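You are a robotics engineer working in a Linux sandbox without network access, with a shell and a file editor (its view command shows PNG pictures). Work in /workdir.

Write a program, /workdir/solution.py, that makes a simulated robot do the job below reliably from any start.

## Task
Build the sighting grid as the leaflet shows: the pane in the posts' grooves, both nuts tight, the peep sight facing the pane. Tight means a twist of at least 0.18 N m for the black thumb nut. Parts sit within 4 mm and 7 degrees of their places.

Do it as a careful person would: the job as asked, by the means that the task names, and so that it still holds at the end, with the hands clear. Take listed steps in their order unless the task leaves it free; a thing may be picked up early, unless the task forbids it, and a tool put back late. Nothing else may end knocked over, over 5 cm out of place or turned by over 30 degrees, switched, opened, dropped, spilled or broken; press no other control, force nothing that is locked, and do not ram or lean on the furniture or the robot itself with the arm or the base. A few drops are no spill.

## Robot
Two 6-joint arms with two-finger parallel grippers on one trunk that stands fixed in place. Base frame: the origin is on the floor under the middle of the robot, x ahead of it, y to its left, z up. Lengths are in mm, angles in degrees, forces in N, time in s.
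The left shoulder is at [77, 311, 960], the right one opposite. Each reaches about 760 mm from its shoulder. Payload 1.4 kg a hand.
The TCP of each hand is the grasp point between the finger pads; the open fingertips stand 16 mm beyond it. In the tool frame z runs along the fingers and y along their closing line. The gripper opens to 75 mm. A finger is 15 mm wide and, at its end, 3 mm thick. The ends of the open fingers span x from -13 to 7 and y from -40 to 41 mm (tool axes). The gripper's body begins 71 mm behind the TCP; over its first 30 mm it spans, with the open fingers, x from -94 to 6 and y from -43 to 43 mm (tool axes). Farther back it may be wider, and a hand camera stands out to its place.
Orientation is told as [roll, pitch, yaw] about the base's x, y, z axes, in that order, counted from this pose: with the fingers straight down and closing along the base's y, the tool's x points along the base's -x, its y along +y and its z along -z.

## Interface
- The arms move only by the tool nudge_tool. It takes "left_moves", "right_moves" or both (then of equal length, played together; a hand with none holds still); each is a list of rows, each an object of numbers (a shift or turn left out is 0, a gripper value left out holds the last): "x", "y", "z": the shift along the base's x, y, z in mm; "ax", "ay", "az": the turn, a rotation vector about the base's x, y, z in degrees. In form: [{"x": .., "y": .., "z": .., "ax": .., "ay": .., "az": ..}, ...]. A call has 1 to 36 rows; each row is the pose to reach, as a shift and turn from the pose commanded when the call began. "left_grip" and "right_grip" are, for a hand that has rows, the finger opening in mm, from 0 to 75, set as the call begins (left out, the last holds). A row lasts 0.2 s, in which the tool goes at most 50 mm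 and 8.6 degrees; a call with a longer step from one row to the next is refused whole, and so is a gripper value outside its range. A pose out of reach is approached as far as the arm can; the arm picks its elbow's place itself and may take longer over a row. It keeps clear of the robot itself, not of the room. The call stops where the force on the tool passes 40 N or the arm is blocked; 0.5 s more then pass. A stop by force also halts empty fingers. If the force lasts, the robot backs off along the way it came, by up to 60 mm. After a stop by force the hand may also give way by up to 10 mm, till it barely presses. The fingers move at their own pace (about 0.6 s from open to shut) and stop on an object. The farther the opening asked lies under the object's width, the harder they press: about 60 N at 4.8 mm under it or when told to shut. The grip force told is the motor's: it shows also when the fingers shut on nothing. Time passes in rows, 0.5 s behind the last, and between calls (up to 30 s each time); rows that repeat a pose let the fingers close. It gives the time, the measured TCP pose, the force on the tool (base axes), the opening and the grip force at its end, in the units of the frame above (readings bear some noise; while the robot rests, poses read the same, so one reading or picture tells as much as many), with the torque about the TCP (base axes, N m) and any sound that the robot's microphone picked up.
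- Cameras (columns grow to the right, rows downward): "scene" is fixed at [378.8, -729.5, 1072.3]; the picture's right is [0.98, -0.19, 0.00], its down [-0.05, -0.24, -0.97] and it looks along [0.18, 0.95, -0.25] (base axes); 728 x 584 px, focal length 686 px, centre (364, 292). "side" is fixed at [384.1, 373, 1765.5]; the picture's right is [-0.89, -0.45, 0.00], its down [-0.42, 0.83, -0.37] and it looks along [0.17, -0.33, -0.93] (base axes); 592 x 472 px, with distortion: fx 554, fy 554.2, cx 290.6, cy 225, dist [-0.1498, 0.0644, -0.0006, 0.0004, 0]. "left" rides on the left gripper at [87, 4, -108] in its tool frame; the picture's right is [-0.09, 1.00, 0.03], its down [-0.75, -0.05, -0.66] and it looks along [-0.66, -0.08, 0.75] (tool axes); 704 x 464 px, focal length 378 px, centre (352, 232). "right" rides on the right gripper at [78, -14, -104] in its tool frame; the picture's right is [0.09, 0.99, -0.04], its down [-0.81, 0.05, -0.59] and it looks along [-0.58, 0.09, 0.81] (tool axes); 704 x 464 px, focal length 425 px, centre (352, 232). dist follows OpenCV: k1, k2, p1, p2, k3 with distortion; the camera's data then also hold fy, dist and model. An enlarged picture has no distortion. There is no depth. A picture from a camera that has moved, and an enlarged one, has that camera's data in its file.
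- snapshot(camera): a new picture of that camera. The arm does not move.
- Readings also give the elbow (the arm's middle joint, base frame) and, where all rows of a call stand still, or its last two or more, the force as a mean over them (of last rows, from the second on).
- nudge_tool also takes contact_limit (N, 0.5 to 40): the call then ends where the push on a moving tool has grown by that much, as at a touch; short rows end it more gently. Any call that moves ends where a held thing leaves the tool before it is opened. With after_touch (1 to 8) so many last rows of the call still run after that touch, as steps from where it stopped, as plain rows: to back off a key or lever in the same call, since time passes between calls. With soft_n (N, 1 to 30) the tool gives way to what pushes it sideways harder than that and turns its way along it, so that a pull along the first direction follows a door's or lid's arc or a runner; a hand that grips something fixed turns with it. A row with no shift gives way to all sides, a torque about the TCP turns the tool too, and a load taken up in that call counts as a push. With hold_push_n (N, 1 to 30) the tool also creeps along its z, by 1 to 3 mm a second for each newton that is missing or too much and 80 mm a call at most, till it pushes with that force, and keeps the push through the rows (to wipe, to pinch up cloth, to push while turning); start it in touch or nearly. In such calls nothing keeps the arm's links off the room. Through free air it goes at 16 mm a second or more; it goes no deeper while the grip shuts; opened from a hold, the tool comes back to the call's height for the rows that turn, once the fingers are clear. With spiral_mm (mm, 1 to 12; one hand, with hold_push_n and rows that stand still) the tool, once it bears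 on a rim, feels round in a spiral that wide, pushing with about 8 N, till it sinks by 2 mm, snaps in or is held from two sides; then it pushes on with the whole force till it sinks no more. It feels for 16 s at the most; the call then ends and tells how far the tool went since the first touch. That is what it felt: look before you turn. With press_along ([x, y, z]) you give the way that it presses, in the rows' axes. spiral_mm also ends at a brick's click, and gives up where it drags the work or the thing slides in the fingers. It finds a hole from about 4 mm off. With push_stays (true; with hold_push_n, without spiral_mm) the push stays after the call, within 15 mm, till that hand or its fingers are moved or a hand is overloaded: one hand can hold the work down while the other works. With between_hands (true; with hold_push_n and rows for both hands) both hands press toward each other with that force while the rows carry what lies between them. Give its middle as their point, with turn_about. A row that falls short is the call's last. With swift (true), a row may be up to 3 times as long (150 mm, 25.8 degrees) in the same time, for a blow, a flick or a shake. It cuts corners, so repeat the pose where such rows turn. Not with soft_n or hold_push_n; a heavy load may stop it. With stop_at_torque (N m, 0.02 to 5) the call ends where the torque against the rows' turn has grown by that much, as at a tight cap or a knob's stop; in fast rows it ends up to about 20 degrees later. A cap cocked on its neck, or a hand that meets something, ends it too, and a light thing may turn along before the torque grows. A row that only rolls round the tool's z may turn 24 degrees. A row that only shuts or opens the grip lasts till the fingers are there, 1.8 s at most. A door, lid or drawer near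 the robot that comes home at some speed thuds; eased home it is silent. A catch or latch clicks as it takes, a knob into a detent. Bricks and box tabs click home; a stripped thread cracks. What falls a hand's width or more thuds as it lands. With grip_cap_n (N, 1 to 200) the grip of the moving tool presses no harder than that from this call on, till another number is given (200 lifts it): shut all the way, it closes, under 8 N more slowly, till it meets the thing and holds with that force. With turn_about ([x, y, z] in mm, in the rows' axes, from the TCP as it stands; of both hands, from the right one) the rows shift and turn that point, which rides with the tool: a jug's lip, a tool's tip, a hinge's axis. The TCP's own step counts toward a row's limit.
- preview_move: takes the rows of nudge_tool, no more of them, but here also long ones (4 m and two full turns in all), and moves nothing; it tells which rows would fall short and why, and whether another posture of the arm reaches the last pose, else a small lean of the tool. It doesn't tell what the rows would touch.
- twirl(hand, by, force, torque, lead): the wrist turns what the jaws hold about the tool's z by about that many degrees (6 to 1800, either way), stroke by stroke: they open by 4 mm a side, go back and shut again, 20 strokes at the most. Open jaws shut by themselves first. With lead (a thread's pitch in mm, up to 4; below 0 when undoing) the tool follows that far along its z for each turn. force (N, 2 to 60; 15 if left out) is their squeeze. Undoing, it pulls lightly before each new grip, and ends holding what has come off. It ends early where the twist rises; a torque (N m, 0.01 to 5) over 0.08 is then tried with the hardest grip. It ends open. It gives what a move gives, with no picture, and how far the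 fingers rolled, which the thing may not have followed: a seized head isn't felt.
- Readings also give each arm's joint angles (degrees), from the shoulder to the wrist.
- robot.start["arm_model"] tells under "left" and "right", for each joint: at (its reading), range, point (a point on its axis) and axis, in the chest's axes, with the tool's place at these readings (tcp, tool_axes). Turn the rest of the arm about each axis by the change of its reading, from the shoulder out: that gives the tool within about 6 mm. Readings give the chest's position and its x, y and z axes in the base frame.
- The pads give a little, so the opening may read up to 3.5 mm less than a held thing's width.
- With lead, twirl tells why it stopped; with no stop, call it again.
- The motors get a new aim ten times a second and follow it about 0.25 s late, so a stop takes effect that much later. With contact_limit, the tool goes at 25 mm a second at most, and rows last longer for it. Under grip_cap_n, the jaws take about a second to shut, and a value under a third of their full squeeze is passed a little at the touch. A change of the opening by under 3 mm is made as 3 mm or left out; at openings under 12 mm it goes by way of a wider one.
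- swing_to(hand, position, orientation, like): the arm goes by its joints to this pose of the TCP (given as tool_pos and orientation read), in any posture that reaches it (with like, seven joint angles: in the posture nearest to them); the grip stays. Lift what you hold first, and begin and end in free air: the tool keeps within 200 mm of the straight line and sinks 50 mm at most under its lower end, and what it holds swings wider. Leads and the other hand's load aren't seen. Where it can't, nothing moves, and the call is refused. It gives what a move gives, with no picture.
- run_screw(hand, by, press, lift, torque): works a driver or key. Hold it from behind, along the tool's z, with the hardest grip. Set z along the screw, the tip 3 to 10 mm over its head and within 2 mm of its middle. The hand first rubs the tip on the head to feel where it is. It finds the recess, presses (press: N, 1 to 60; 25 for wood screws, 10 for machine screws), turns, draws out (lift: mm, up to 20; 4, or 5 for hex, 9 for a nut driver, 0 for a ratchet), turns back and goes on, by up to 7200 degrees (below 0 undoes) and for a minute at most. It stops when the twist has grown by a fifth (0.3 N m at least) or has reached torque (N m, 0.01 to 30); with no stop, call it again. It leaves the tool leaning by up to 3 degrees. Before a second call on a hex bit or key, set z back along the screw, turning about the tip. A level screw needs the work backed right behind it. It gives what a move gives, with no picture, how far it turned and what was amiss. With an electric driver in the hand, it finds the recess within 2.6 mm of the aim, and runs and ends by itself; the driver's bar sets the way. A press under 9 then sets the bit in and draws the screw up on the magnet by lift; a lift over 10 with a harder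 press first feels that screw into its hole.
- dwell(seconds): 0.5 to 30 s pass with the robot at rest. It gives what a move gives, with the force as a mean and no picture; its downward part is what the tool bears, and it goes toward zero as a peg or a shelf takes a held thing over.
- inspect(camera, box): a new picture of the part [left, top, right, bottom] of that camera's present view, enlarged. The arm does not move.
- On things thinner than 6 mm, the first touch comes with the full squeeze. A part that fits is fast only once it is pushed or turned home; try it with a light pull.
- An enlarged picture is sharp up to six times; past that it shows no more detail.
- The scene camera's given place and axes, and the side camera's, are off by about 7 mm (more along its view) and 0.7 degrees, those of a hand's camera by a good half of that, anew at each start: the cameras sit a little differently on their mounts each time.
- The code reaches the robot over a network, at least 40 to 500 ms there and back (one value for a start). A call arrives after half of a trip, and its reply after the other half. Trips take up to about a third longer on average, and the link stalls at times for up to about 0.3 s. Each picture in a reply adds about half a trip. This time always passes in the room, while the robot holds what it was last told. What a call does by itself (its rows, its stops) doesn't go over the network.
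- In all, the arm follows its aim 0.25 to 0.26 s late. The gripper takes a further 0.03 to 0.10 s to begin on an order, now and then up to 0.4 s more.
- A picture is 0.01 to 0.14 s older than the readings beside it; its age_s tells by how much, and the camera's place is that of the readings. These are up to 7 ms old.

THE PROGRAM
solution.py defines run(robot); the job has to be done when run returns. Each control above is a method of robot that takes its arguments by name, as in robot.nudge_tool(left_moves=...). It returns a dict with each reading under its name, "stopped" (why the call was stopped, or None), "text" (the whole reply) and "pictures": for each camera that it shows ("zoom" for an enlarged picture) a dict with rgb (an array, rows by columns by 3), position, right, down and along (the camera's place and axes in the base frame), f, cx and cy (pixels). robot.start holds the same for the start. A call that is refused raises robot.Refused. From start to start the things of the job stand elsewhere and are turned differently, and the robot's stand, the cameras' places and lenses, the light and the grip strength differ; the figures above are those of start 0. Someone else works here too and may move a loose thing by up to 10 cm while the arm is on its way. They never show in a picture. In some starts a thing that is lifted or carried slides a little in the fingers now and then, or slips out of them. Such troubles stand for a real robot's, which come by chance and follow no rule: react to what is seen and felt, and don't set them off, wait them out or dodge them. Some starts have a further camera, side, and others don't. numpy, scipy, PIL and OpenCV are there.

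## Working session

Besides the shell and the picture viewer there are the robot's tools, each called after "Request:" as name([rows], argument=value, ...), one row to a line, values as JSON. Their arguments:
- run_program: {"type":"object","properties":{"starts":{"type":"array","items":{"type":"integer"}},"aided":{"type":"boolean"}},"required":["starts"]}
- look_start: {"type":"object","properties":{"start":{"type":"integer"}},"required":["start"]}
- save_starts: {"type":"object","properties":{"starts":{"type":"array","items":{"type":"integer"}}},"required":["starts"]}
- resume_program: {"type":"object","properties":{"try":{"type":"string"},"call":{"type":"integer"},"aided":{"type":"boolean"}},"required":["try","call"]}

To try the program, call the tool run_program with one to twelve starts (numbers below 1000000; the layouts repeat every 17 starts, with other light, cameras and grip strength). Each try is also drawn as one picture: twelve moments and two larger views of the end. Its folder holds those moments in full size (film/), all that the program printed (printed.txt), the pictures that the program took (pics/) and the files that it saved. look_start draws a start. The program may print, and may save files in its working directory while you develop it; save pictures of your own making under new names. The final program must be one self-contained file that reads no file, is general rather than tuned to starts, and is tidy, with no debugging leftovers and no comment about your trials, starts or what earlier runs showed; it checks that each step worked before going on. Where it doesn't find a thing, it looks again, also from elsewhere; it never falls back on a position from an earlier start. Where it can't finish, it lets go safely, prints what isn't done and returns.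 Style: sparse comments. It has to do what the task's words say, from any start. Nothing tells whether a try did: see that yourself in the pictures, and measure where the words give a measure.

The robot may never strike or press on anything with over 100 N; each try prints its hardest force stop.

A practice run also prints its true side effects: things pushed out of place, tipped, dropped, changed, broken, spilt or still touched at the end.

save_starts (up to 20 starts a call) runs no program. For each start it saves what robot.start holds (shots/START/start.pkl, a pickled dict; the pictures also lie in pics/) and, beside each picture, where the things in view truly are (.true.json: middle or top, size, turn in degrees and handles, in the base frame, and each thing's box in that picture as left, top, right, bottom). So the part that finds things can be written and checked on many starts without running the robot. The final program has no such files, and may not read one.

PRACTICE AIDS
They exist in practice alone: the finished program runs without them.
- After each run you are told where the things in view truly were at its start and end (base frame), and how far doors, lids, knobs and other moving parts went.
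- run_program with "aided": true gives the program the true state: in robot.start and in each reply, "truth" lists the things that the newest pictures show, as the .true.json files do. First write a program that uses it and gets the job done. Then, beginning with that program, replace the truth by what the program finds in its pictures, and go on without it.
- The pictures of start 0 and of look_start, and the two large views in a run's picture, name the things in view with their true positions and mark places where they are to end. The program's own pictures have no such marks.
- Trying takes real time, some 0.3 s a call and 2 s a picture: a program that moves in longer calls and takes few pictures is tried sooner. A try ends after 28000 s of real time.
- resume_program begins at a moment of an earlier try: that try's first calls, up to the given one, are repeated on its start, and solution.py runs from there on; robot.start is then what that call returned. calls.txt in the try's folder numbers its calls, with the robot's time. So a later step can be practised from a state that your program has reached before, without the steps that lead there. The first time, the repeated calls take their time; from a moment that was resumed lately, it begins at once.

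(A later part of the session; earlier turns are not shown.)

```bash
cd /workdir && cat src/80_work.py src/75_seats.py; cat build.sh; ls exp runs bak
```

```text
# What may have become of a load: mm sunk, mm slid about, degrees of unseen play in the arm, and how unlikely that is.
SLIDES = ((0, 0.5, 0, 0), (0, 0.7, 0.25, 0.02), (3, 3.5, 0.15, 0.07), (11, 4, 0.15, 0.1), (20, 4, 0.15, 0.1), (29, 4, 0.15, 0.1))


def gazes(eyes, point, rng):
    """Poses of a hand camera, rolled at random, that show a point beyond the fingertips."""
    along = unit(point - eyes)
    right = unit(np.cross(along, UP))
    R = np.stack([right, np.cross(along, right), along], -1)
    return pose(eyes, R @ rot(2, rng.uniform(0, 2 * np.pi, len(eyes))) @ rot(0, -16 * DEG))


class Worker:
    """Looks at things, takes them and sets them down."""

    def __init__(self, robot):
        self.world = World(robot)
        self.rng = self.world.rng

    def travel(self, arm, q, opening=None):
        if opening is not None and abs(opening - arm.grip) > 1:
            arm.jaws(opening)
        path = Space(self.world, arm).route(np.clip(q, arm.chain.low + DEG, arm.chain.high - DEG), self.rng)
        if path is None:
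            raise Setback(f"the {arm.side} arm finds no free way")
        arm.glide(path)

    def park(self, arm):
        q = np.array([-35 * arm.chain.sense[0], 6, 90, 84, 0, 0]) * DEG
        if norm(arm.q - q) > 5 * DEG:
            self.travel(arm, q)

    def watch(self, arm, point, busy, face=None):
        """Points the idle hand's camera at a point, clear of the other arm's postures in busy and not grazing a face."""
        world, count = self.world, 3000
        centres, radii = arm.other.body(busy, 50)
        taken = np.c_[centres.reshape(-1, 3), np.tile(radii, len(busy))]
        hiding = np.c_[centres[0] - 12 * UP, radii + 6]
        eyes = arm.chain.root + self.rng.uniform((60, -260, -60), (450, 260, 220), (count, 3))
        T = np.concatenate([[arm.camera.T], gazes(eyes, point, self.rng)])
        q, cost = strain(arm, T @ inv(arm.camera.local))
        local, along = at(inv(T), point), unit(point - T[:, :3, 3])
        cost += norm(local) / 200 + 0.3 * norm(q - arm.q) + 1.5 * np.abs(along[:, 1]) + 6 * (along[:, 2] + 0.55) ** 2
        cost[0] -= 1
        if face is not None:
            cost += 7 * np.maximum(0.55 - np.abs(along @ face), 0)
        good = np.flatnonzero(np.isfinite(cost) & arm.view.holds(arm.view.project(local), 60) & (local[:, 1] < 0))
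        space = Space(world, arm)
        sights = np.linspace(point - 45 * along[good], T[good, :3, 3], 50)
        cost[good] += 3 * (space.boxes.distance(sights).min(0) < 15)
        best = np.inf, None
        for i in good[np.argsort(cost[good])]:
            if cost[i] > best[0]:
                break
            centres, radii = arm.body(q[i], 75)
            apart = (cdist(centres, taken[:, :3]) - radii[:, None] - taken[:, 3]).min()
            cost[i] += 4 * behind_balls(T[i, :3, 3], point[None], hiding)[0]
            cost[i] += 2 * behind_balls(world.cameras["scene"].place, point[None], np.c_[centres, radii + 45])[0]
            if cost[i] < best[0] and apart > 70 and space.clearance(q[i:i + 1], 75)[0] > 35:
                best = cost[i], i
        if best[1] is None:
            self.park(arm)
        elif best[1]:
            self.travel(arm, q[best[1]], 75)
        world.locate(arm)

    def pictures_of(self, arm, point, width):
        """What the hand's camera and the fixed ones show round a point."""
        world = self.world
        return [world.snapshot(arm.side), *filter(None, (world.zoom(camera, point, width) for camera in world.fixed))]

    def approach(self, arm, thing, G, opening):
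        """Brings the tool to the pose G in a thing's frame, making sure that the thing is still there."""
        world = self.world
        self.travel(arm, arm.inverse(backed_off(thing.T @ G, 50))[0], opening)
        picture = world.locate(arm)
        world.fit([picture], *arm.fingers.values())
        self.see_at_hand(arm, picture, thing)
        arm.slide(backed_off(thing.T @ G, 22))
        arm.slide(backed_off(thing.T @ G, 1))
        self.see_at_hand(arm, world.snapshot(arm.side), thing)
        goal = thing.T @ G
        arm.inch(goal, PINCH, axes_of(goal).T / spread((2, 1, 2), 2)[:, None], 6)
        trace("at grasp", axes_of(goal).T @ arm.error(goal, PINCH) / U6)

    def see_at_hand(self, arm, picture, thing):
        """Fits a thing in the hand's picture, and calls in the fixed cameras if that is doubtful."""
        if self.world.fit([picture], thing) < 0.35:
            arm.joints.loosen(0.3 * DEG)
            self.unsettle(thing)
            self.expect(self.pictures_of(arm, thing.middle, 50 + 2 * thing.shape.radius), thing)

    def expect(self, pictures, thing):
        """Fits a thing that may have been nudged since it was last seen."""
        if self.world.fit(pictures, thing) < 0.3:
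            self.unsettle(thing, by=3)
            if self.world.fit(pictures, thing) < 0.3:
                raise Setback(f"the {thing.name} is not where it was")

    def pick(self, move):
        world, arm, thing = self.world, move.arm, move.thing
        self.approach(arm, thing, move.grip @ move.lean, HANDLING[thing.shape].opening)
        arm.jaws(0, HANDLING[thing.shape].force)
        trace("opening", arm.opening, arm.reply[arm.side + "_gripper_force"])
        if not -4 < arm.opening - move.width < 2.5:
            raise Setback(f"the fingers missed the {thing.name}")
        thing.attach(arm.tool)
        arm.load, arm.lost = thing, False
        clear = thing.middle[2] + lift_for(thing)
        arm.slide(shifted(arm.T, lift_for(thing) * UP), 6)
        thing.loosen(spread((1.5, 2, 1.5), (6, 2.5, 4)), arm.T @ pose(PINCH))
        thing.confine(arm.tool, arm.T @ inv(move.grip), spread((9, 0.3, 9), (0.6, 9, 0.6)), arm.T @ pose(PINCH))
        pictures = self.pictures_of(arm, thing.middle - 15 * UP, 60 + 2 * thing.shape.radius)
        self.see_load(arm, pictures)
        trace("in hand", step_between(pose(PINCH), thing.local @ move.grip @ pose(PINCH)) / U6, arm.opening)
        for host in thing.seat.hosts if thing.seat else ():
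            self.unsettle(host, by=5)
            world.fit(pictures, host)
        thing.seat = None
        if thing.middle[2] < clear - 7:
            arm.slide(shifted(arm.T, (clear - thing.middle[2]) * UP), 6)

    def see_load(self, arm, pictures):
        """Finds how the fingers hold their load, which may have slid down in them."""
        world, thing = self.world, arm.load
        before, best = world.belief.state(), (0.2, None)
        for sunk, slide, play, doubt in SLIDES:
            arm.joints.loosen(play * DEG)
            thing.local = inv(arm.T) @ shifted(thing.T, -sunk * UP)
            thing.loosen(spread((slide, 0.3, slide), (0.7, 1.5 * slide, 0.7)), arm.T @ pose(PINCH))
            world.fit(pictures, thing)
            score = world.agreement(pictures, thing) - doubt
            trace(" load", sunk, play, round(score, 2))
            if score > best[0]:
                best = score, world.belief.state()
            world.belief.restore(before)
            if best[0] > 0.48 - doubt:
                break
        if not best[1]:
            raise Setback(f"the {thing.name} isn't seen in the fingers")
        world.belief.restore(best[1])

    def goal(self, arm, seat, height):
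        """The tool's pose that holds its load this high over a seat's mouth."""
        T, period = seat.above(height), seat.shape.period
        turn = yaw_of(inv(T) @ arm.load.T)
        return T @ upright(0, 0, 0, turn - wrap(turn, period) if period else turn) @ inv(arm.load.local)

    def see_seat(self, arm, seat):
        """Takes pictures of a seat's mouth with all cameras, and fits what the seat is in."""
        world, mouth = self.world, seat.above(5)
        ends = [at(mouth, (x, 0, 0)) for x in ((-seat.reach, seat.reach) if seat.reach > 30 else (0,))]
        pictures = self.pictures_of(arm, mouth[:3, 3], 70 + 1.6 * seat.reach)
        pictures += filter(None, (world.zoom(arm.other.side, end, 80) for end in ends))
        for host in seat.hosts:
            self.expect(pictures, host)
        return pictures

    def aim(self, arm, seat):
        """Brings the load onto the arc along which the shoulder alone lowers it into the mouth."""
        thing, tip = arm.load, arm.load.local[:3, 3]
        rows = [np.eye(6)[3:] / (2 * DEG)]
        for x in (-seat.reach, seat.reach):
            end = at(thing.T, (x, 0, 0))
            way, skew = arm.joints.jacobian(end)[:3, 1], np.eye(3)
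            skew[:2, 2] = -way[:2] / way[2]
            rows.append(skew @ lever(end - thing.place)[:3] / np.sqrt(2) / np.array([[seat.play], [seat.play], [2.2]]))
        weights, goal = np.vstack(rows), self.goal(arm, seat, 0)
        swing = arm.joints.jacobian(goal[:3, 3])[:, 1]
        goal = moved(goal, swing * 3.0 / swing[2])
        aimed = norm(weights @ arm.error(goal, tip)) < 1.25
        trace(" aim", norm(weights @ arm.error(goal, tip)), arm.error(goal, tip) / U6, "doubt", thing.doubt(seat.hosts[0], thing.place) / U6)
        if not aimed:
            arm.inch(goal, tip, weights)
        return aimed

    def lower(self, arm, seat):
        """Lets the shoulder sink until the load is in the mouth or rests on its rim."""
        for _ in range(4):
            height = seat.heights(arm.load).max()
            trace(" lower", seat.heights(arm.load), arm.error(self.goal(arm, seat, 0), arm.load.local[:3, 3]) / U6)
            if height < -1.5:
                return
            arm.pulse(np.eye(6)[1] * (height + 2.5) / -arm.joints.jacobian(arm.load.place)[2, 1], free=False)

    def insert(self, arm, seat):
        thing = arm.load
        self.see_load(arm, self.see_seat(arm, seat))
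        if seat.standoff:
            arm.slide(seat.short_of(self.goal(arm, seat, 10), arm), 6)
            arm.slide(self.goal(arm, seat, 10), 5)
        arm.slide(self.goal(arm, seat, 5), 6)
        for _ in range(5):
            for _ in range(4):
                self.see_load(arm, self.see_seat(arm, seat))
                if self.aim(arm, seat):
                    break
            self.lower(arm, seat)
            arm.slide(self.goal(arm, seat, -8), 3)
            trace(" entered", seat.heights(thing))
            self.unsettle(*seat.hosts)
            self.see_load(arm, self.see_seat(arm, seat))
            trace(" seen", seat.heights(thing), step_between(self.goal(arm, seat, 0) @ thing.local, thing.T) / U6)
            if seat.heights(thing).max() < -2.5:
                return
            arm.slide(self.goal(arm, seat, 5), 6)
            self.unsettle(*seat.hosts)
        raise Setback(f"the {thing.name} doesn't go {seat.name}")

    def unsettle(self, *things, by=1):
        """Allows for what a touch may have done to things."""
        for thing in things:
            if thing.parent is self.world.table:
                thing.loosen(by * spread((1, 1, 0.05), (0, 0, 60 / thing.shape.radius)), pose(thing.middle))
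            else:
                thing.loosen(by * spread((0.3, 0.3, 0.1), (0.8, 0.8, 1.5)))
                self.unsettle(thing.parent, by=by)

    def push_home(self, arm, seat):
        """Lowers the load to the bottom of its seat, or as far as the hand has room."""
        space = Space(self.world, arm, [arm.load], True)
        for height in np.arange(-2, seat.slack, 3) - seat.depth:
            if space.clearance(arm.inverse(self.goal(arm, seat, height))[0][None], arm.opening)[0] > 0:
                break
        for _ in range(3):
            arm.slide(self.goal(arm, seat, height), 8)
            trace(" home", seat.heights(arm.load) + seat.depth, arm.error(self.goal(arm, seat, height), arm.load.local[:3, 3]) / U6)
            if seat.heights(arm.load).max() < height + 3.5:
                return

    def release(self, arm):
        thing, arm.load = arm.load, None
        thing.attach(self.world.table)
        arm.jaws(HANDLING[thing.shape].opening)
        arm.slide(backed_off(arm.T, 50))

    def deliver(self, move):
        """Takes the load to its seat, lets go and checks that it is home."""
        world, arm, thing, seat = self.world, move.arm, move.thing, move.seat
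        self.travel(arm, arm.inverse(seat.short_of(move.above(18), arm) @ inv(thing.local))[0])
        if seat.depth:
            mouth, lowest = move.above(0), move.above(-seat.depth) @ inv(thing.local)
            busy = [arm.q, *arm.inverse(np.array([backed_off(lowest, 50), lowest]))[0]]
            self.watch(arm.other, mouth[:3, 3], busy, mouth[:3, 1] if thing.shape is PANE else None)
        picture = world.locate(arm)
        try:
            if seat.depth:
                self.insert(arm, seat)
            else:
                self.see_load(arm, [picture])
        except Setback:
            arm.slide(shifted(arm.T, (15 - seat.heights(thing).min()) * UP), 6)
            arm.slide(seat.short_of(arm.T, arm), 6)
            raise
        self.push_home(arm, seat)
        thing.seat = seat if seat.hosts else None
        home = self.goal(arm, seat, -seat.depth) @ thing.local
        poses = [home, shifted(home, thing.place - home[:3, 3])]
        self.release(arm)
        thing.assume(seat.holder or world.table, home, np.zeros(6))
        self.unsettle(*seat.hosts)
        deviation = spread(0.5, (0.6, 0.6, 2)) if seat.depth else spread((3, 3, 0), (0, 0, 4))
        if not world.choose(self.see_seat(arm, seat), thing, poses, deviation, 0.3, 0.5, seat.holder):
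            raise Setback(f"the {thing.name} isn't seen {seat.name}")
        trace("RESULT", thing.name, step_between(home, thing.T) / U6, seat.heights(thing) + seat.depth)
        if seat.depth and seat.heights(thing).max() > 2.5 - seat.depth:
            thing.seat = seat.turned(0, "stuck " + seat.name)
            raise Setback(f"the {thing.name} is {thing.seat.name}")

    def carry(self, move):
        trace("=====", move.thing.name, move.seat.name, move.arm.side, round(move.cost, 1), "tilt", int(np.arctan2(*-(move.above(0) @ move.grip)[2, [0, 2]]) / DEG), "clock", max(a.reply["clock"] for a in self.world.arms))
        self.park(move.arm.other)
        if not move.arm.load:
            self.pick(move)
        self.deliver(move)
class Seat:
    """Where a part can stay. It goes in straight down by depth, with its ends at +-reach along its x."""

    def __init__(self, name, shape, hosts, where, depth=0.0, reach=0.0, play=1.0, standoff=0.0):
        self.name, self.shape, self.hosts, self.where = name, shape, hosts, where
        self.depth, self.reach, self.play, self.standoff = depth, reach, play, standoff
        self.slack = 20 if depth > 100 else 0

    @property
    def holder(self):
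        """What a part in this seat moves with, or None."""
        return self.hosts[0].parent if len(self.hosts) > 1 else next(iter(self.hosts), None)

    def above(self, height):
        """The part's pose when it is this high over the mouth."""
        T = self.where()
        return shifted(T, (self.depth + height) * (T[:3, 2] if self.hosts else UP))

    def short_of(self, T, arm):
        """The pose T, moved toward an arm as far as it takes to be clear of what stands round the mouth."""
        normal = self.where()[:3, 1]
        return shifted(T, normal * self.standoff * np.sign(normal @ (arm.chain.root - T[:3, 3])))

    def turned(self, yaw, name=None):
        """The same seat for a part that is turned in it."""
        return Seat(name or self.name, self.shape, self.hosts, lambda: self.where() @ upright(0, 0, 0, yaw),
                    self.depth, self.reach, self.play)

    def poses(self):
        """All the poses in which the part fills the seat."""
        return self.where() @ upright(0, 0, 0, np.arange(0, 6.28, self.shape.period or np.pi / 6))

    def heights(self, thing):
        """How high the two ends of a part are over the mouth."""
        return apply(inv(self.above(0)) @ thing.T, np.outer((-1, 1), (self.reach, 0, 0)))[:, 2]


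def spot(shape, table, T):
    local = inv(table.T) @ T
    return Seat("on the table", shape, [], lambda: table.T @ local)


def shelf(base):
    return Seat("on the base", RAIL, [base], lambda: base.T @ pose((0, -42, BASE_TOP)), reach=POST_X)


def berth(host, index):
    shape, local = host.shape.berths[index]
    depth = host.shape.corners[:, 2].max() - local[2, 3]
    return Seat(f"in place {index + 1} of the {host.name}", shape, [host], lambda: host.T @ local,
                depth, *((8, 1.0) if shape is POST else (65, 0.5)))


def socket(name, shape, base, x, y, yaw=0.0):
    return Seat(name, shape, [base], lambda: base.T @ upright(x, y, BASE_TOP - TENON, yaw), TENON, 8, 0.7)


def post_socket(base, index):
    """A post's seat in the base, with its groove facing inward."""
    return socket(f"in socket {index + 1}", POST, base, (2 * index - 1) * POST_X, POST_Y, index * np.pi)


def across(posts, mouth, depth):
    """The level pose midway between the posts at a height of theirs, lowered by depth."""
    a, b = (at(post.T, mouth) for post in posts)
    return upright(*((a + b) / 2 - depth * UP), np.arctan2(b[1] - a[1], b[0] - a[0]))


def grooves(posts):
    depth = POST_TOP - TENON
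    return Seat("in the grooves", PANE, posts, lambda: across(posts, (9, 0, POST_TOP), depth), depth, 65, 0.35, 28)


def studs(posts):
    depth = STUD_TOP - POST_TOP
    return Seat("on the posts", RAIL, posts, lambda: across(posts, (0, 0, STUD_TOP), depth), depth, POST_X, 0.55)


def stud(post, index):
    """Where a nut rests before it is turned."""
    return Seat(f"on stud {index + 1}", NUT, [post], lambda: post.T @ pose((0, 0, THREAD_TOP)), STUD_TOP - THREAD_TOP, 0, 0.5)


def pin(stem, base):
    def where():
        quarters = np.round(yaw_of(inv(stem.T) @ base.T) / (np.pi / 2))
        return stem.T @ upright(0, 0, STEM_TOP, quarters * np.pi / 2)
    return Seat("on the stem", PEEP, [stem], where, PIN_TOP - STEM_TOP, 4, 0.6)
#!/bin/bash
# no arguments: the clean final file (trace lines stripped); with arguments: debug build
cd /workdir
python3 - "$@" <<'P'
import sys,glob,re
parts=[open(f).read().strip('\n') for f in sorted(glob.glob('src/*.py'))]
open('lib.py','w').write('\n\n\n'.join(parts)+'\n')
parts+=[open(f).read().strip('\n') for f in sys.argv[1:]]
text='\n\n\n'.join(parts)+'\n'
if len(sys.argv)==1:
    text=re.sub(r'^ *trace\(.*\n','',text,flags=re.M)
    assert 'trace' not in text and 'U6' not in text
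open('solution.py','w').write(text)
P
python3 -m py_compile solution.py
bak:
dbg058.py
lib058.py
solution058.py
src036
src037
src039
src041
src043
src045
src048
src052
src057

exp:
dbg.py
dims.py
e10.py
e11.py
e12.py
e13.py
e14.py
e15.py
e16.py
e2.py
e3.py
e4.py
e5.py
e6.py
e7.py
e8.py
e9.py
raw.py

runs:
002_start4
003_start5
007_start1
008_start1
008_start13
009_start3
010_start13
011_start13
012_start13
013_start13
014_start13
015_start13
016_start13
017_start13
018_start1
018_start13
019_start13
020_start1
021_start1
022_start13
023_start1
024_start1
025_start1
026_start1
027_start1
028_start1
029_start1
030_start0
030_start1
030_start10
030_start11
030_start2
030_start3
030_start4
030_start5
030_start6
030_start7
030_start8
030_start9
031_start12
031_start13
031_start14
031_start15
031_start16
032_start1
032_start12
032_start2
032_start8
033_start1
033_start12
033_start14
033_start2
033_start4
033_start5
033_start6
033_start7
034_start1
035_start5
036_start10
036_start11
036_start13
036_start15
036_start16
036_start4
036_start8
036_start9
037_start3
038_start0
038_start1
038_start12
038_start14
038_start2
038_start3
038_start51
038_start6
039_start12
039_start14
039_start18
039_start19
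039_start3
039_start5
039_start51
039_start7
040_start21
040_start22
040_start23
040_start24
040_start26
040_start27
040_start31
040_start33
041_start1001
041_start1002
041_start1003
041_start1004
042_start1005
042_start1006
042_start1007
042_start1008
042_start1009
042_start1010
042_start1011
042_start1012
042_start1013
042_start1014
042_start1015
042_start1016
043_start1006
043_start1013
043_start1015
043_start1017
043_start1018
043_start1019
043_start1020
043_start1021
043_start1022
043_start1023
044_start1006
044_start1023
044_start20
044_start3
044_start37
044_start54
045_start1006
045_start1023
045_start20
045_start3
045_start37
045_start54
046_start1015
046_start1018
047_start1015
048_start1015
048_start1023
048_start1024
048_start1025
048_start1026
048_start1027
048_start1028
048_start1029
048_start1030
048_start1040
049_start2000
049_start2001
049_start2002
049_start2003
049_start2004
049_start2005
049_start2006
049_start2007
049_start2008
049_start2009
050_start2010
050_start2011
050_start2012
050_start2013
050_start2014
050_start2015
050_start2016
050_start2017
050_start2023
050_start2026
051_start2023
051_start2040
051_start2057
052_start102
052_start17
052_start170000
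052_start170051
052_start2023
052_start2040
052_start68
053_start1
053_start11
053_start14
053_start2
053_start5
053_start8
054_start1
054_start11
054_start2
054_start8
055_start11
055_start14
055_start2
055_start7
056_start11
056_start2
056_start6
056_start7
057_start3000
057_start3001
057_start3002
057_start3003
057_start3004
057_start3005
057_start3006
057_start3007
057_start3008
057_start3009
058_start1
058_start13
058_start15
058_start3001
058_start6
```

```bash
cd /workdir && cat src/25_parts.py src/70_plan.py src/78_choice.py
```

```text
BASE_TOP = 22.0
POST_X, POST_Y, STEM_Y = 74.0, 48.0, -52.0
TENON, POST_TOP, THREAD_TOP, STUD_TOP = 16.0, 126.0, 147.5, 155.0
PANE_HEIGHT, RAIL_HEIGHT, NUT_HEIGHT = 108.0, 15.0, 16.0
STEM_TOP, PIN_TOP = 42.0, 53.0
FRAME = np.array([[-88, 36, 0], [88, 60, 165]])
ON_EDGE = pose(R=rot(0, np.pi / 2))
IN_PANE = pose((0, 0, PANE_HEIGHT / 2)) @ ON_EDGE
GROOVED = np.array([[12, -12], [12, -2.2], [6.2, -2.2], [6.2, 2.2], [12, 2.2], [12, 12], [-12, 12], [-12, -12]])

BASE = (Shape("wood").add(square(200, 150), 0, BASE_TOP)
        .hole(square(17.2, x=POST_X, y=POST_Y), BASE_TOP)
        .hole(square(17.2, x=-POST_X, y=POST_Y), BASE_TOP)
        .hole(square(12.9, y=STEM_Y), BASE_TOP))
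POST = (Shape("wood").add(GROOVED, TENON, POST_TOP)
        .add(square(16), 0.6, TENON, plain=True)
        .add(circle(5.8), POST_TOP, STUD_TOP - 0.5, plain=True))
PANE = (Shape("black", np.pi)
        .draw(square(134, PANE_HEIGHT), -1.5, 1.5, IN_PANE, plain=True, dark=True)
        .draw(square(116.6, 94.8)[::-1], -1.5, 1.5, IN_PANE, plain=True, dark=True)
        .fill(square(8.7, PANE_HEIGHT, x=62.65), -1.5, 1.5, IN_PANE).fill(square(134, 6.6, y=50.7), -1.5, 1.5, IN_PANE)
        .fill(square(8.7, PANE_HEIGHT, x=-62.65), -1.5, 1.5, IN_PANE).fill(square(134, 6.6, y=-50.7), -1.5, 1.5, IN_PANE)
        .fill(square(104, 82), -0.5, 0.5, IN_PANE))
RAIL = (Shape("wood", np.pi).add(square(176, 24), 0, RAIL_HEIGHT)
        .hole(circle(7.6, POST_X), RAIL_HEIGHT).hole(circle(7.6, -POST_X), RAIL_HEIGHT))
NUT = (Shape("black", 0).add(circle(25.7), 5.8, NUT_HEIGHT - 0.8).add(circle(15.8), 0, 5.8, plain=True)
       .hole(circle(6.8), NUT_HEIGHT))
STEM = (Shape("wood", np.pi / 2).add(square(17.7), TENON + 0.4, STEM_TOP - 0.4)
        .add(square(11.8), 0.6, TENON + 0.4, plain=True)
        .add(square(8), STEM_TOP - 0.4, PIN_TOP - 0.5, plain=True))
PEEP = Shape("brass", np.pi).add(square(18), 0, 16.8).add(circle(28.2, y=30), -2, 2, ON_EDGE)
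HOLDER = Shape("white", np.pi).add(square(56, 176), 0, 21)
STAND = Shape("white", np.pi).add(square(60, 156), 0, 24)
TRUNK = (Shape("black").add(square(245, 880, x=42.5), 795, 880).add(square(110, 100, x=-5), 880, 1700)
         .add(square(110, 100, 65, 300), 880, 1000).add(square(110, 100, 65, -300), 880, 1000))

for spot in ((POST_X, POST_Y), (-POST_X, POST_Y), (0, STEM_Y)):
    BASE.mark((*spot, BASE_TOP), UP, (16, 0, 0))
for level in range(40, 125, 12):
    POST.mark((12, 0, level), (1, 0, 0), (0, 7, 0))

HOLDER.berths = [(POST, pose((0, y, 5))) for y in (-62, 0, 62)]
STAND.berths = [(PANE, upright(0, 0, 4, np.pi / 2))]

BASE.resting(np.pi)
HOLDER.resting(np.pi)
STAND.resting(np.pi)
POST.resting(2 * np.pi, about_y=90)
RAIL.resting(np.pi).resting(np.pi, 90)
NUT.resting(0).resting(0, 180).resting(2 * np.pi, 90).resting(2 * np.pi, 41)
STEM.resting(np.pi / 2).resting(2 * np.pi, 90)
PEEP.resting(np.pi).resting(2 * np.pi, 90).resting(2 * np.pi, 104.5).resting(2 * np.pi, about_y=80.5)

FINGER_BACK = np.array([[7, 2.3, 15], [7, 4.5, 4], [7, 6.1, -8], [7, 12.7, -25], [7, 21.6, -46], [7, 24.7, -60]])
FINGER_SLOPE = np.array([[7, 0, 16], [-4.6, 0, 16], [-10.3, 0, 10], [-18.7, 0, 0], [-26.9, 0, -13], [-43.8, 0, -38]])


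def finger_shape(side):
    """A finger, with its pad in the plane y = 0."""
    shape, mirror = Shape("black"), np.array([1.0, side, 1.0])
    x, y, _ = np.eye(3)
    for line, faces in ((FINGER_BACK * mirror, (x, x)), (FINGER_SLOPE * mirror, (y, -y))):
        for a, b in zip(line, line[1:]):
            shape.line(a, b, *faces, False)
    root = [[7, 0, -62], [-66, 0, -62], [-66, 12, -62]]
    shape.solids.append(Solid(np.vstack([FINGER_BACK, FINGER_SLOPE, root]) * mirror))
    return shape


FINGERS = {side: finger_shape(side) for side in (1, -1)}
PALM = Shape("black").add(square(106, 90, x=-44), -90, -59)
class Space:
    """The room that one arm has among the things, the clutter and the rest of the robot."""

    def __init__(self, world, arm, without=(), alone=False, planned=()):
        self.arm, self.floor, self.clutter = arm, world.table.place[2], world.clutter
        boxes = [(np.eye(4), *box) for box in TRUNK.boxes]
        self.trunk = Boxes(boxes)
        boxes += [(thing.T, *box) for thing in world.things if thing is not arm.load and thing not in without
                  for box in thing.shape.boxes]
        self.boxes = Boxes(boxes + list(planned))
        other = arm.other
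        self.others = None if alone else np.c_[other.body(other.q, other.opening)]
        self.load = None
        if arm.load and arm.load not in without:
            self.load = apply(arm.load.local, arm.load.shape.sketch)

    def gap(self, points):
        return batchwise(self.nearest, points)

    def nearest(self, points):
        gap = np.minimum(self.boxes.distance(points), points[:, 2] - self.floor)
        if self.clutter:
            gap = np.minimum(gap, self.clutter.distance(points))
        if self.others is not None:
            gap = np.minimum(gap, (cdist(points, self.others[:, :3]) - self.others[:, 3]).min(1) - 12)
        return gap

    def clearance(self, q, opening):
        arm = self.arm
        centres, radii = arm.body(q, opening)
        gaps = [(self.gap(centres[:, 4:]) - radii[4:]).min(1), norm(centres[:, :9] - centres[:, -1:]).min(1) - 60]
        # The robot keeps off its trunk by its own readings, which differ from the true angles.
        hand = arm.hand(opening)
        as_read = apply(arm.chain.forward(q + arm.joints.to_reading(q.mean(0)) - q.mean(0)), hand[:, :3])
        gaps.append((self.trunk.distance(as_read) - hand[:, 3]).min(1) - 10)
        if self.load is not None:
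            points = apply(arm.forward(q), self.load)
            gaps += [self.gap(points).min(1), norm(centres[:, :7, None] - points[:, None]).min((1, 2)) - 55]
        return np.min(gaps, 0)

    def route(self, goal, rng):
        """A path of joint angles from where the arm is, or None."""
        arm, ends = self.arm, np.array([self.arm.q, goal])
        at_ends = self.clearance(ends, arm.opening)
        scale = np.array([450, 450, 380, 270, 220, 110])

        def free(a, b, margin):
            q = np.linspace(a, b, 2 + int(norm((b - a) * scale) / 14))
            needed = np.minimum((at_ends - 1.5 + 0.12 * norm((q[:, None] - ends) * scale)).min(1), margin)
            return all((self.clearance(q[k::3], arm.opening) >= needed[k::3]).all() for k in range(min(3, len(q))))

        for margin in (24, 14, 8, 5) if at_ends[1] > -4 else ():
            if free(*ends, margin):
                return ends[1:]
            trees = [[[end]] for end in ends]
            for attempt in range(160):
                tree, other = trees[attempt % 2], trees[1 - attempt % 2]
                path, daring = tree[rng.integers(len(tree))], min(attempt / 30, 1) * rng.random() * 2
                blend = path[-1] + (other[0][0] - path[-1]) * rng.random() ** 2 * 0.5 * daring
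                step = rng.normal(size=6) * daring * spread(10 + attempt / 3, 6 + attempt / 10)
                T = arm.forward(blend)
                step[:3] += unit(UP - rng.choice((0, 2)) * T[:3, 2]) * rng.uniform(20, 180) / len(path)
                q = np.clip(arm.inverse(moved(T, step))[0], arm.chain.low + 0.06, arm.chain.high - 0.06)
                q[2] = max(q[2], arm.chain.bend + 20 * DEG)
                if not free(path[-1], q, margin):
                    continue
                tree.append(path + [q])
                for rest in sorted(other, key=lambda p: norm(np.diff(p + [q], axis=0) * scale).sum())[:5]:
                    if free(q, rest[-1], margin):
                        whole = tree[-1] + rest[::-1]
                        return np.array(whole[::-1] if attempt % 2 else whole)[1:]
        return None


class Boxes:
    def __init__(self, boxes):
        frames = inv(np.array([T @ pose((low + high) / 2) for T, low, high in boxes]))
        self.turn, self.shift = np.float32(frames[:, :3, :3].transpose(2, 1, 0).reshape(3, -1)), np.float32(frames[:, :3, 3].T)
        self.half = np.float32([(high - low) / 2 for _, low, high in boxes]).T

    def distance(self, points):
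        local = (np.float32(points).reshape(-1, 3) @ self.turn).reshape(-1, *self.half.shape) + self.shift
        beyond = np.maximum(np.abs(local) - self.half, 0)
        return np.sqrt((beyond * beyond).sum(1).min(1)).reshape(points.shape[:-1])


PINCH = np.array([-2.0, 0.0, 8.0])


def grasp(x, z, azimuth, tilt, reach=np.inf):
    """The tool's pose in a thing's frame when the fingertips go down to z, and at most reach past its middle."""
    R = rot(1, -tilt) @ FINGERS_DOWN
    tip = (FINGER_SLOPE[:4] - PINCH) @ R.T
    back = np.sign(tilt) * max((np.sign(tilt) * tip[:, 0]).max() - reach, 0)
    return upright(x, 0, z - tip[:, 2].min(), azimuth) @ pose((-back, 0, 0), R) @ pose(-PINCH)


class Handling:
    """The ways to hold a kind of part, each with a cost. The fingers' closing line may rise by slope."""

    def __init__(self, width, opening, force, slope=0.3):
        self.width, self.opening, self.force, self.slope = width, opening, force, slope
        self.grasps, self.widths, self.costs = np.zeros((0, 4, 4)), np.zeros(0), np.zeros(0)

    def add(self, cost, z, azimuths, tilts, reach=np.inf, sites=(0,), width=None, turn=np.eye(4)):
        ways = list(itertools.product(sites, np.array(azimuths) * DEG, np.array(tilts) * DEG))
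        self.grasps = np.vstack([self.grasps, [turn @ grasp(x, z, azimuth, tilt, reach) for x, azimuth, tilt in ways]])
        self.widths = np.r_[self.widths, np.full(len(ways), width or self.width)]
        self.costs = np.r_[self.costs, [cost + (x / 60) ** 2 + 0.2 * (tilt - 0.6) ** 2 for x, _, tilt in ways]]
        return self

    def tipping(self, cost, z, azimuths, steepest, width=None, turn=np.eye(4)):
        """Grasps for a part that may lie on its side. The shallow ones serve to stand it up."""
        tilts = np.r_[30:90:7.5, 90:136:15]
        self.add(cost, z, azimuths, range(-45, steepest + 1, 5), width=width, turn=turn)
        return self.add(cost + 1.5, z, azimuths, np.r_[tilts, -tilts], (width or self.width) / 2 - 3, width=width, turn=turn)

    def rolled(self, level, z, azimuths, **how):
        """Grasps at some level of a part that has rolled by a quarter turn about its x."""
        for side in (1, -1):
            turn = pose((0, side * self.width / 2, level), rot(0, side * np.pi / 2))
            self.add(1.5, z, azimuths, range(0, 61, 15), turn=turn, **how)
        return self


HANDLING = {POST: Handling(24, 48, 40).tipping(0, 98, (0, 90, 180, 270), 75),
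            PANE: (Handling(3, 26, 45).add(0, 74, (0, 180), range(-45, 86, 5), sites=range(-48, 49, 12))
                   .add(0.7, 90, (0, 180), range(-45, 86, 5), sites=range(-48, 49, 12))),
            RAIL: (Handling(24, 46, 40, 0.75).add(0, 3, (0, 180), range(-45, 76, 5), sites=(-45, -25, 0, 25, 45))
                   .rolled(RAIL_HEIGHT / 2, 14, (0, 180), sites=(-25, 0, 25), width=RAIL_HEIGHT)),
            NUT: (Handling(26, 46, 25).tipping(0, 3.5, range(0, 360, 30), 50)
                  .tipping(0.5, 3.5, range(0, 360, 30), 50, turn=pose((0, 0, NUT_HEIGHT), rot(0, np.pi)))),
            STEM: Handling(18, 42, 25).tipping(0, 22, (0, 90, 180, 270), 75),
            # A peep sight that lies flat is stood up by the disc's rim, or else moved by its block.
            PEEP: (Handling(18, 44, 25).tipping(0, 3.5, (0, 180), 50)
                   .add(1, 19, (90, 270), range(-45, 76, 5), width=28)
                   .add(2, 13.5, (90, 270), np.r_[45:90:7.5], 4, width=28)
                   .rolled(5, 3.5, (90, 270)))}


def backed_off(T, distance):
    return shifted(T, unit(0.5 * UP - T[..., :3, 2]) * distance)


def strain(arm, T):
    """Joint angles for tool poses, and how awkward they are; infinite out of reach."""
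    q, room = arm.inverse(T)
    elbow = np.maximum(q[..., 2] - arm.chain.bend, 0.01)
    cost = (35 * DEG / elbow) ** 2 + np.exp(-np.maximum(room, 0) / (5 * DEG)) * 3 + (q[..., 4] / (65 * DEG)) ** 4
    return q, np.where(room > 2.5 * DEG, cost, np.inf)


def rate(space, shape, T, grasps, lift):
    """The cost of each grasp for taking or leaving a part at T, lifting it straight by lift."""
    how, tool = HANDLING[shape], T @ grasps
    q, cost = strain(space.arm, np.stack([tool, shifted(tool, lift * UP), backed_off(tool, 25), backed_off(tool, 50)], 1))
    cost = np.where((tool[:, 2, 2] < 0.1) & (np.abs(tool[:, 2, 1]) < how.slope), cost @ [0.45, 0.45, 0.05, 0.05], np.inf)
    good = np.isfinite(cost)
    if good.any():
        gap = np.minimum(space.clearance(q[good][:, :2].reshape(-1, 6), how.width).reshape(-1, 2).min(1),
                         space.clearance(q[good][:, [0, 2, 3]].reshape(-1, 6), how.opening).reshape(-1, 3).min(1))
        hand = space.arm.hand(how.opening)
        own = np.min([solid.outside(apply(grasps[good], hand[:, :3])) for solid in shape.solids], 0) - hand[:, 3]
        cost[good] += np.where(np.minimum(gap, own.min(1)) > 1, 2 * np.exp(-np.maximum(gap, 0) / 3), np.inf)
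    return cost
class Move:
    """One arm takes a thing with a grasp, leaning its hand if need be, and leaves it in a seat, turned like target."""

    def __init__(self, cost, arm, thing, grip, width, lean, seat, target):
        self.cost, self.arm, self.thing, self.seat = cost, arm, thing, seat
        self.grip, self.width, self.lean = grip, width, lean
        self.turn = inv(seat.where()) @ target

    def above(self, height):
        return self.seat.above(height) @ self.turn


def lift_for(thing):
    return 16 + (thing.seat.depth if thing.seat else 0)


class Choice:
    """The ways in which the two arms can move one thing, or the arm that holds it can leave it."""

    REGRASP = 2.5
    LEANS = pose(PINCH - np.outer((0, 4, 4), UP), rot(0, np.array([0, 9, -9]) * DEG)) @ pose(-PINCH)

    def __init__(self, world, thing, failed=(), planned=()):
        self.world, self.thing, how = world, thing, HANDLING[thing.shape]
        self.spaces = [Space(world, arm, [thing], True, planned) for arm in world.arms]
        if any(arm.load is thing for arm in world.arms):
            self.grasps, self.leans = inv(thing.local)[None], np.zeros((2, 1), int)
            self.taking = np.array([[0 if arm.load is thing else np.inf] for arm in world.arms])
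            return
        self.grasps, self.own = how.grasps, np.tile(how.costs, (2, 1))
        for move in failed:
            if move.thing is thing:
                apart = norm((self.grasps - move.grip)[:, :3].reshape(-1, 12) / np.tile((0.3, 0.3, 0.3, 30), 3))
                self.own[world.arms.index(move.arm)] += 0.2 + 0.8 * np.exp(-apart ** 2)
        leans = self.LEANS[:1 if thing.seat else None]
        taking = np.array([0.5 * self.costs(thing.T, lift_for(thing), lean) + 2 * (k > 0) for k, lean in enumerate(leans)])
        self.taking, self.leans = taking.min(0) + self.own, taking.argmin(0)

    def costs(self, T, lift, lean=np.eye(4)):
        return np.array([rate(space, self.thing.shape, T, self.grasps @ lean, lift) for space in self.spaces])

    def leaving(self, seat, T):
        """The costs of leaving the thing in a seat. In a deep one it may slide down the last bit by itself."""
        return np.min([self.costs(shifted(T, slack * UP), seat.depth + 10 - slack) + slack / 15 for slack in {0, seat.slack}], 0)

    def best(self, ends, leaving):
        """The cheapest move to one of the ends (seat, pose), given the costs of leaving the thing there, or None."""
        total = self.taking + np.reshape(leaving, (-1, *self.taking.shape))
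        if not np.isfinite(total).any():
            return None
        end, arm, grip = np.unravel_index(total.argmin(), total.shape)
        return Move(total.min(), self.world.arms[arm], self.thing, self.grasps[grip], HANDLING[self.thing.shape].widths[grip],
                    self.LEANS[self.leans[arm, grip]], *ends[end])

    def spots(self, rests, planned=(), ahead=(335,)):
        """Seats on free parts of the table, about so far ahead of the robot and clear of the planned boxes."""
        world, shape, seats = self.world, self.thing.shape, []
        cells = ground(AREA, Clutter.CELL, world.table.place[2])
        taken = Space(world, world.arms[0], [self.thing], True, planned).boxes
        free = np.minimum(world.clutter.room, taken.distance(cells + 10 * UP))
        for T in (upright(0, 0, 0, yaw) @ rest for rest, period in rests for yaw in np.arange(0, period or 0.1, np.pi / 6)):
            footprint = np.unique(np.round(apply(T, shape.sketch)[:, :2] / Clutter.CELL).astype(int), axis=0)
            room = np.min([np.roll(free, -offset, (0, 1)) for offset in footprint], 0)
            for wish in itertools.product(ahead, (0, 170, -170, 320, -320)):
                cost = np.where(room > 18, norm(cells[..., :2] - wish) + 3 * np.maximum(55 - room, 0), np.inf)
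                if cost.min() < 250:
                    seats.append(spot(shape, world.table, shifted(T, cells[np.unravel_index(cost.argmin(), cost.shape)])))
        return seats

    def into(self, seats):
        """The best move straight into one of the seats."""
        ends = [(seat, T) for seat in seats for T in seat.poses()]
        return self.best(ends, [self.leaving(*end) for end in ends])

    def toward(self, seat, stopovers):
        """The move into a seat, or the first of several by way of the stopovers or the table if that is much easier."""
        rests = [rest for rest in self.thing.shape.rests if tilt_of(self.thing.T) > 0.5 or tilt_of(rest[0]) < 0.5]
        ends = [(stop, T) for stop in [seat, *stopovers, *self.spots(rests)] for T in stop.poses()]
        final = np.array([stop is seat for stop, _ in ends])[:, None, None]
        there = np.array([self.leaving(*end) for end in ends])
        leaving = np.where(final, there, np.inf)
        for _ in range(3):
            onward = (0.5 * there + self.own + leaving.min(0)).min((1, 2), keepdims=True)
            leaving = np.where(final, there, 0.5 * there + self.REGRASP + onward)
        return self.best(ends, leaving)
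```

```bash
cd /workdir && cat exp/dbg.py; sed -n '/^def trace/,/^def _glide/p' bak/dbg058.py | head -80; grep -n "^import\|^from\|^DBG\|^U6" bak/dbg058.py; ls runs/058_start1 runs/057_start3001
```

```text
import pickle, time, os, types
np.set_printoptions(precision=2, suppress=True, linewidth=200)
U6 = spread(1, 1)
DBG = dict(n=0, draw=True, dump=True, seen={}, t0=time.time(), log=None)
def trace(*a):
    if DBG['log'] is None: DBG['log'] = open('trace.txt', 'w')
    print('%5.0f' % (time.time()-DBG['t0']), *a, file=DBG['log'], flush=True)
class Dump(pickle.Pickler):
    def persistent_id(self, o):
        if isinstance(o, (type, Shape)):
            for k, v in list(globals().items())+[('FINGERS[%d]' % s, f) for s, f in FINGERS.items()]:
                if v is o: return k
        if o is DBG.get('robot') and o is not None: return 'None'
        if isinstance(o, Clutter):
            if not hasattr(o, 'saved') or not os.path.exists(DBG['dir']+o.saved):
                o.saved = 'c%04d' % DBG['n']; pickle.dump(o.__dict__, open(DBG['dir']+o.saved, 'wb'))
            return 'load_clutter(where+"%s")' % o.saved
        if isinstance(o, Picture):
            if not hasattr(o, 'saved'):
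                DBG['p'] = DBG.get('p', 0)+1; o.saved = 'p%04d' % DBG['p']
                pickle.dump({k: v for k, v in o.__dict__.items() if k in ('camera', 'f', 'centre', 'rgb', 'bend', 'size', 'told', 'stances')}, open(DBG['dir']+o.saved, 'wb'))
            return 'load_picture(where+"%s")' % o.saved
    def reducer_override(self, o):
        if isinstance(o, types.FunctionType) and '<locals>' in o.__qualname__:
            return Closure, (o.__qualname__.split('.<')[0], dict(zip(o.__code__.co_freevars, (c.cell_contents for c in o.__closure__))))
        return NotImplemented
class Closure:
    def __new__(cls, outer, cells):
        code = [c for c in eval(outer).__code__.co_consts if isinstance(c, types.CodeType)][0]
        return types.FunctionType(code, globals(), None, None, tuple(types.CellType(cells.get(k)) for k in code.co_freevars))
def load_clutter(f):
    p = Clutter.__new__(Clutter); p.__dict__.update(pickle.load(open(f, 'rb'))); return p
def load_picture(f):
    p = Picture.__new__(Picture); p.__dict__.update(pickle.load(open(f, 'rb'))); return p
def load_dump(where, name):
    class L(pickle.Unpickler):
        def persistent_load(self, k): return eval(k, globals(), dict(where=where))
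    out = L(open(where+name, 'rb')).load()
    for a, b in itertools.permutations(out[0].arms): a.other = b
    return out
def dump(name, w, *rest):
    if w.robot is None: return
    import os
    DBG['robot'] = w.robot; DBG['dir'] = 'dump/'; os.makedirs('dump', exist_ok=True)
    with open('dump/'+name, 'wb') as f: Dump(f).dump((w, *rest))
def _evidence(self, width, f=Outline.evidence):
    DBG['seen'][id(self)] = self; return f(self, width)
def _fit(world, pictures, *things, f=World.fit, **k):
    DBG['n'] += 1; DBG['seen'] = {}; T0 = things[0].T if things else None
    if DBG['dump']: dump('fit%03d' % DBG['n'], world, pictures, things)
    r = f(world, pictures, *things, **k); outlines = list(DBG['seen'].values())
    if not things: return r
    if len(things) > 3: trace('  fit', DBG['n'], 'all', pictures[0].camera, ' '.join('%s %.2f' % (o.thing.name[-4:], o.quality) for o in outlines))
    else: trace('  fit', DBG['n'], things[0].name[-5:], ' '.join('%s:%d/%.2f' % (o.picture.camera[:2], len(o), o.quality) for o in outlines), (step_between(T0, things[0].T)/U6).round(1))
    for o in outlines if DBG['draw'] else ():
        p = o.picture
        if not hasattr(p, 'drawn'): p.drawn = p.rgb[..., ::-1].copy(); p.file = 'fit%03d_%s_%d.jpg' % (DBG['n'], p.camera, pictures.index(p))
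        for u, v in o.pixels: cv2.circle(p.drawn, (int(u*16), int(v*16)), 12, (255, 0, 255), -1, 16, 4)
        if world.robot: cv2.imwrite(p.file, p.drawn)
    return r
def _glide(a, path, speed=28., *r, f=Arm.glide, **k):
    q0 = a.q; f(a, path, speed, *r, **k)
    with open('glides.pkl', 'ab') as h: pickle.dump((a.side, q0, np.array(path), a.q, speed, a.drag.copy(), a.joints.weight(a.q)), h)
def _read(a, r, f=Arm.read):
    x = [l for l in r.get('text', '').split('\n') if l and not l.startswith(('left_', 'right_', 'chest', 'clock', 'right joints', 'left joints'))]
    if x and r is not getattr(a, 'reply', r): trace('TEXT', x)
    f(a, r)
Outline.evidence, World.fit, Arm.glide, Arm.read = _evidence, _fit, _glide, _read
KIND={'grid frame base':BASE,'grooved post':POST,'grid pane':PANE,'top rail':RAIL,'sight stem':STEM,'peep sight':PEEP,'black thumb nut':NUT,'post holder':HOLDER,'pane holder':STAND}
def truth_check(world):
    tr = DBG.get('truth'); B = [t for t in world.things if t.shape is BASE]
    if not tr or not B: return ''
    x = [x for x in tr if KIND.get(x['name']) is BASE][-1]; M = upright(*x['centre'], x['yaw']*DEG)@inv(upright(*B[0].middle, yaw_of(B[0].T)))
    return 'base %d/%d ' % (norm(B[0].middle-x['centre']), yaw_of(M)/DEG)+' '.join('%.0f' % min([norm(at(M, t.middle)-x['centre']) for x in tr if KIND.get(x['name']) is t.shape]+[999]) for t in world.things)
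def _snapshot(world, camera):
    r = world.robot.snapshot(camera=camera)
    for x in r.get('truth', ()):
        tr = DBG.setdefault('truth', [])
        if x['name'] in KIND and not any(y['name'] == x['name'] and norm(np.subtract(x['centre'], y['centre'])) < 1.5 for y in tr):
            tr.append(x); print(DBG['n'], r['clock'] if 'clock' in r else '', x['name'], x['centre'], x['yaw'], x['tilt'], file=open('truth.txt', 'a'))
    return Picture(camera, r['pictures'][camera], world.stances)
World.snapshot = _snapshot
def _advance(job, seat, f=Job.advance):
    DBG['step'] = DBG.get('step', 0)+1; trace('STEP', DBG['step'], 'clock', max(a.reply['clock'] for a in job.world.arms)); dump('step%d' % DBG['step'], job.world, job); return f(job, seat)
def _free(job, f=Job.withdraw):
    DBG['free'] = DBG.get('free', 0)+1; trace('FREE', DBG['free'], 'clock', max(a.reply['clock'] for a in job.world.arms)); dump('free%d' % DBG['free'], job.world, job); return f(job)
Job.advance, Job.withdraw = _advance, _free
def resumed(robot, where, name):
    w, job = load_dump(where+'dump/', name); w.robot = robot
    for a in w.arms: a.robot = robot
    return job
Job.PATIENCE = 7
def _report(job, f=Job.report): return f(job)+' rss %d' % (__import__('resource').getrusage(0).ru_maxrss/1024)
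Job.report = _report
def trace(*a):
    if DBG['log'] is None: DBG['log'] = open('trace.txt', 'w')
    print('%5.0f' % (time.time()-DBG['t0']), *a, file=DBG['log'], flush=True)
class Dump(pickle.Pickler):
    def persistent_id(self, o):
        if isinstance(o, (type, Shape)):
            for k, v in list(globals().items())+[('FINGERS[%d]' % s, f) for s, f in FINGERS.items()]:
                if v is o: return k
        if o is DBG.get('robot') and o is not None: return 'None'
        if isinstance(o, Clutter):
            if not hasattr(o, 'saved') or not os.path.exists(DBG['dir']+o.saved):
                o.saved = 'c%04d' % DBG['n']; pickle.dump(o.__dict__, open(DBG['dir']+o.saved, 'wb'))
            return 'load_clutter(where+"%s")' % o.saved
        if isinstance(o, Picture):
            if not hasattr(o, 'saved'):
                DBG['p'] = DBG.get('p', 0)+1; o.saved = 'p%04d' % DBG['p']
                pickle.dump({k: v for k, v in o.__dict__.items() if k in ('camera', 'f', 'centre', 'rgb', 'bend', 'size', 'told', 'stances')}, open(DBG['dir']+o.saved, 'wb'))
            return 'load_picture(where+"%s")' % o.saved
    def reducer_override(self, o):
        if isinstance(o, types.FunctionType) and '<locals>' in o.__qualname__:
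            return Closure, (o.__qualname__.split('.<')[0], dict(zip(o.__code__.co_freevars, (c.cell_contents for c in o.__closure__))))
        return NotImplemented
class Closure:
    def __new__(cls, outer, cells):
        code = [c for c in eval(outer).__code__.co_consts if isinstance(c, types.CodeType)][0]
        return types.FunctionType(code, globals(), None, None, tuple(types.CellType(cells.get(k)) for k in code.co_freevars))
def load_clutter(f):
    p = Clutter.__new__(Clutter); p.__dict__.update(pickle.load(open(f, 'rb'))); return p
def load_picture(f):
    p = Picture.__new__(Picture); p.__dict__.update(pickle.load(open(f, 'rb'))); return p
def load_dump(where, name):
    class L(pickle.Unpickler):
        def persistent_load(self, k): return eval(k, globals(), dict(where=where))
    out = L(open(where+name, 'rb')).load()
    for a, b in itertools.permutations(out[0].arms): a.other = b
    return out
def dump(name, w, *rest):
    if w.robot is None: return
    import os
    DBG['robot'] = w.robot; DBG['dir'] = 'dump/'; os.makedirs('dump', exist_ok=True)
    with open('dump/'+name, 'wb') as f: Dump(f).dump((w, *rest))
def _evidence(self, width, f=Outline.evidence):
    DBG['seen'][id(self)] = self; return f(self, width)
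def _fit(world, pictures, *things, f=World.fit, **k):
    DBG['n'] += 1; DBG['seen'] = {}; T0 = things[0].T if things else None
    if DBG['dump']: dump('fit%03d' % DBG['n'], world, pictures, things)
    r = f(world, pictures, *things, **k); outlines = list(DBG['seen'].values())
    if not things: return r
    if len(things) > 3: trace('  fit', DBG['n'], 'all', pictures[0].camera, ' '.join('%s %.2f' % (o.thing.name[-4:], o.quality) for o in outlines))
    else: trace('  fit', DBG['n'], things[0].name[-5:], ' '.join('%s:%d/%.2f' % (o.picture.camera[:2], len(o), o.quality) for o in outlines), (step_between(T0, things[0].T)/U6).round(1))
    for o in outlines if DBG['draw'] else ():
        p = o.picture
        if not hasattr(p, 'drawn'): p.drawn = p.rgb[..., ::-1].copy(); p.file = 'fit%03d_%s_%d.jpg' % (DBG['n'], p.camera, pictures.index(p))
        for u, v in o.pixels: cv2.circle(p.drawn, (int(u*16), int(v*16)), 12, (255, 0, 255), -1, 16, 4)
        if world.robot: cv2.imwrite(p.file, p.drawn)
    return r
def _glide(a, path, speed=28., *r, f=Arm.glide, **k):
5:import collections
6:import contextlib
7:import functools
8:import itertools
10:import cv2
11:import numpy as np
12:from scipy import ndimage
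13:from scipy.linalg import block_diag
14:from scipy.spatial import ConvexHull
15:from scipy.spatial.distance import cdist
16:from scipy.spatial.transform import Rotation
2586:import pickle, time, os, types
2588:U6 = spread(1, 1)
2589:DBG = dict(n=0, draw=True, dump=True, seen={}, t0=time.time(), log=None)
runs/057_start3001:

runs/058_start1:
dump
```

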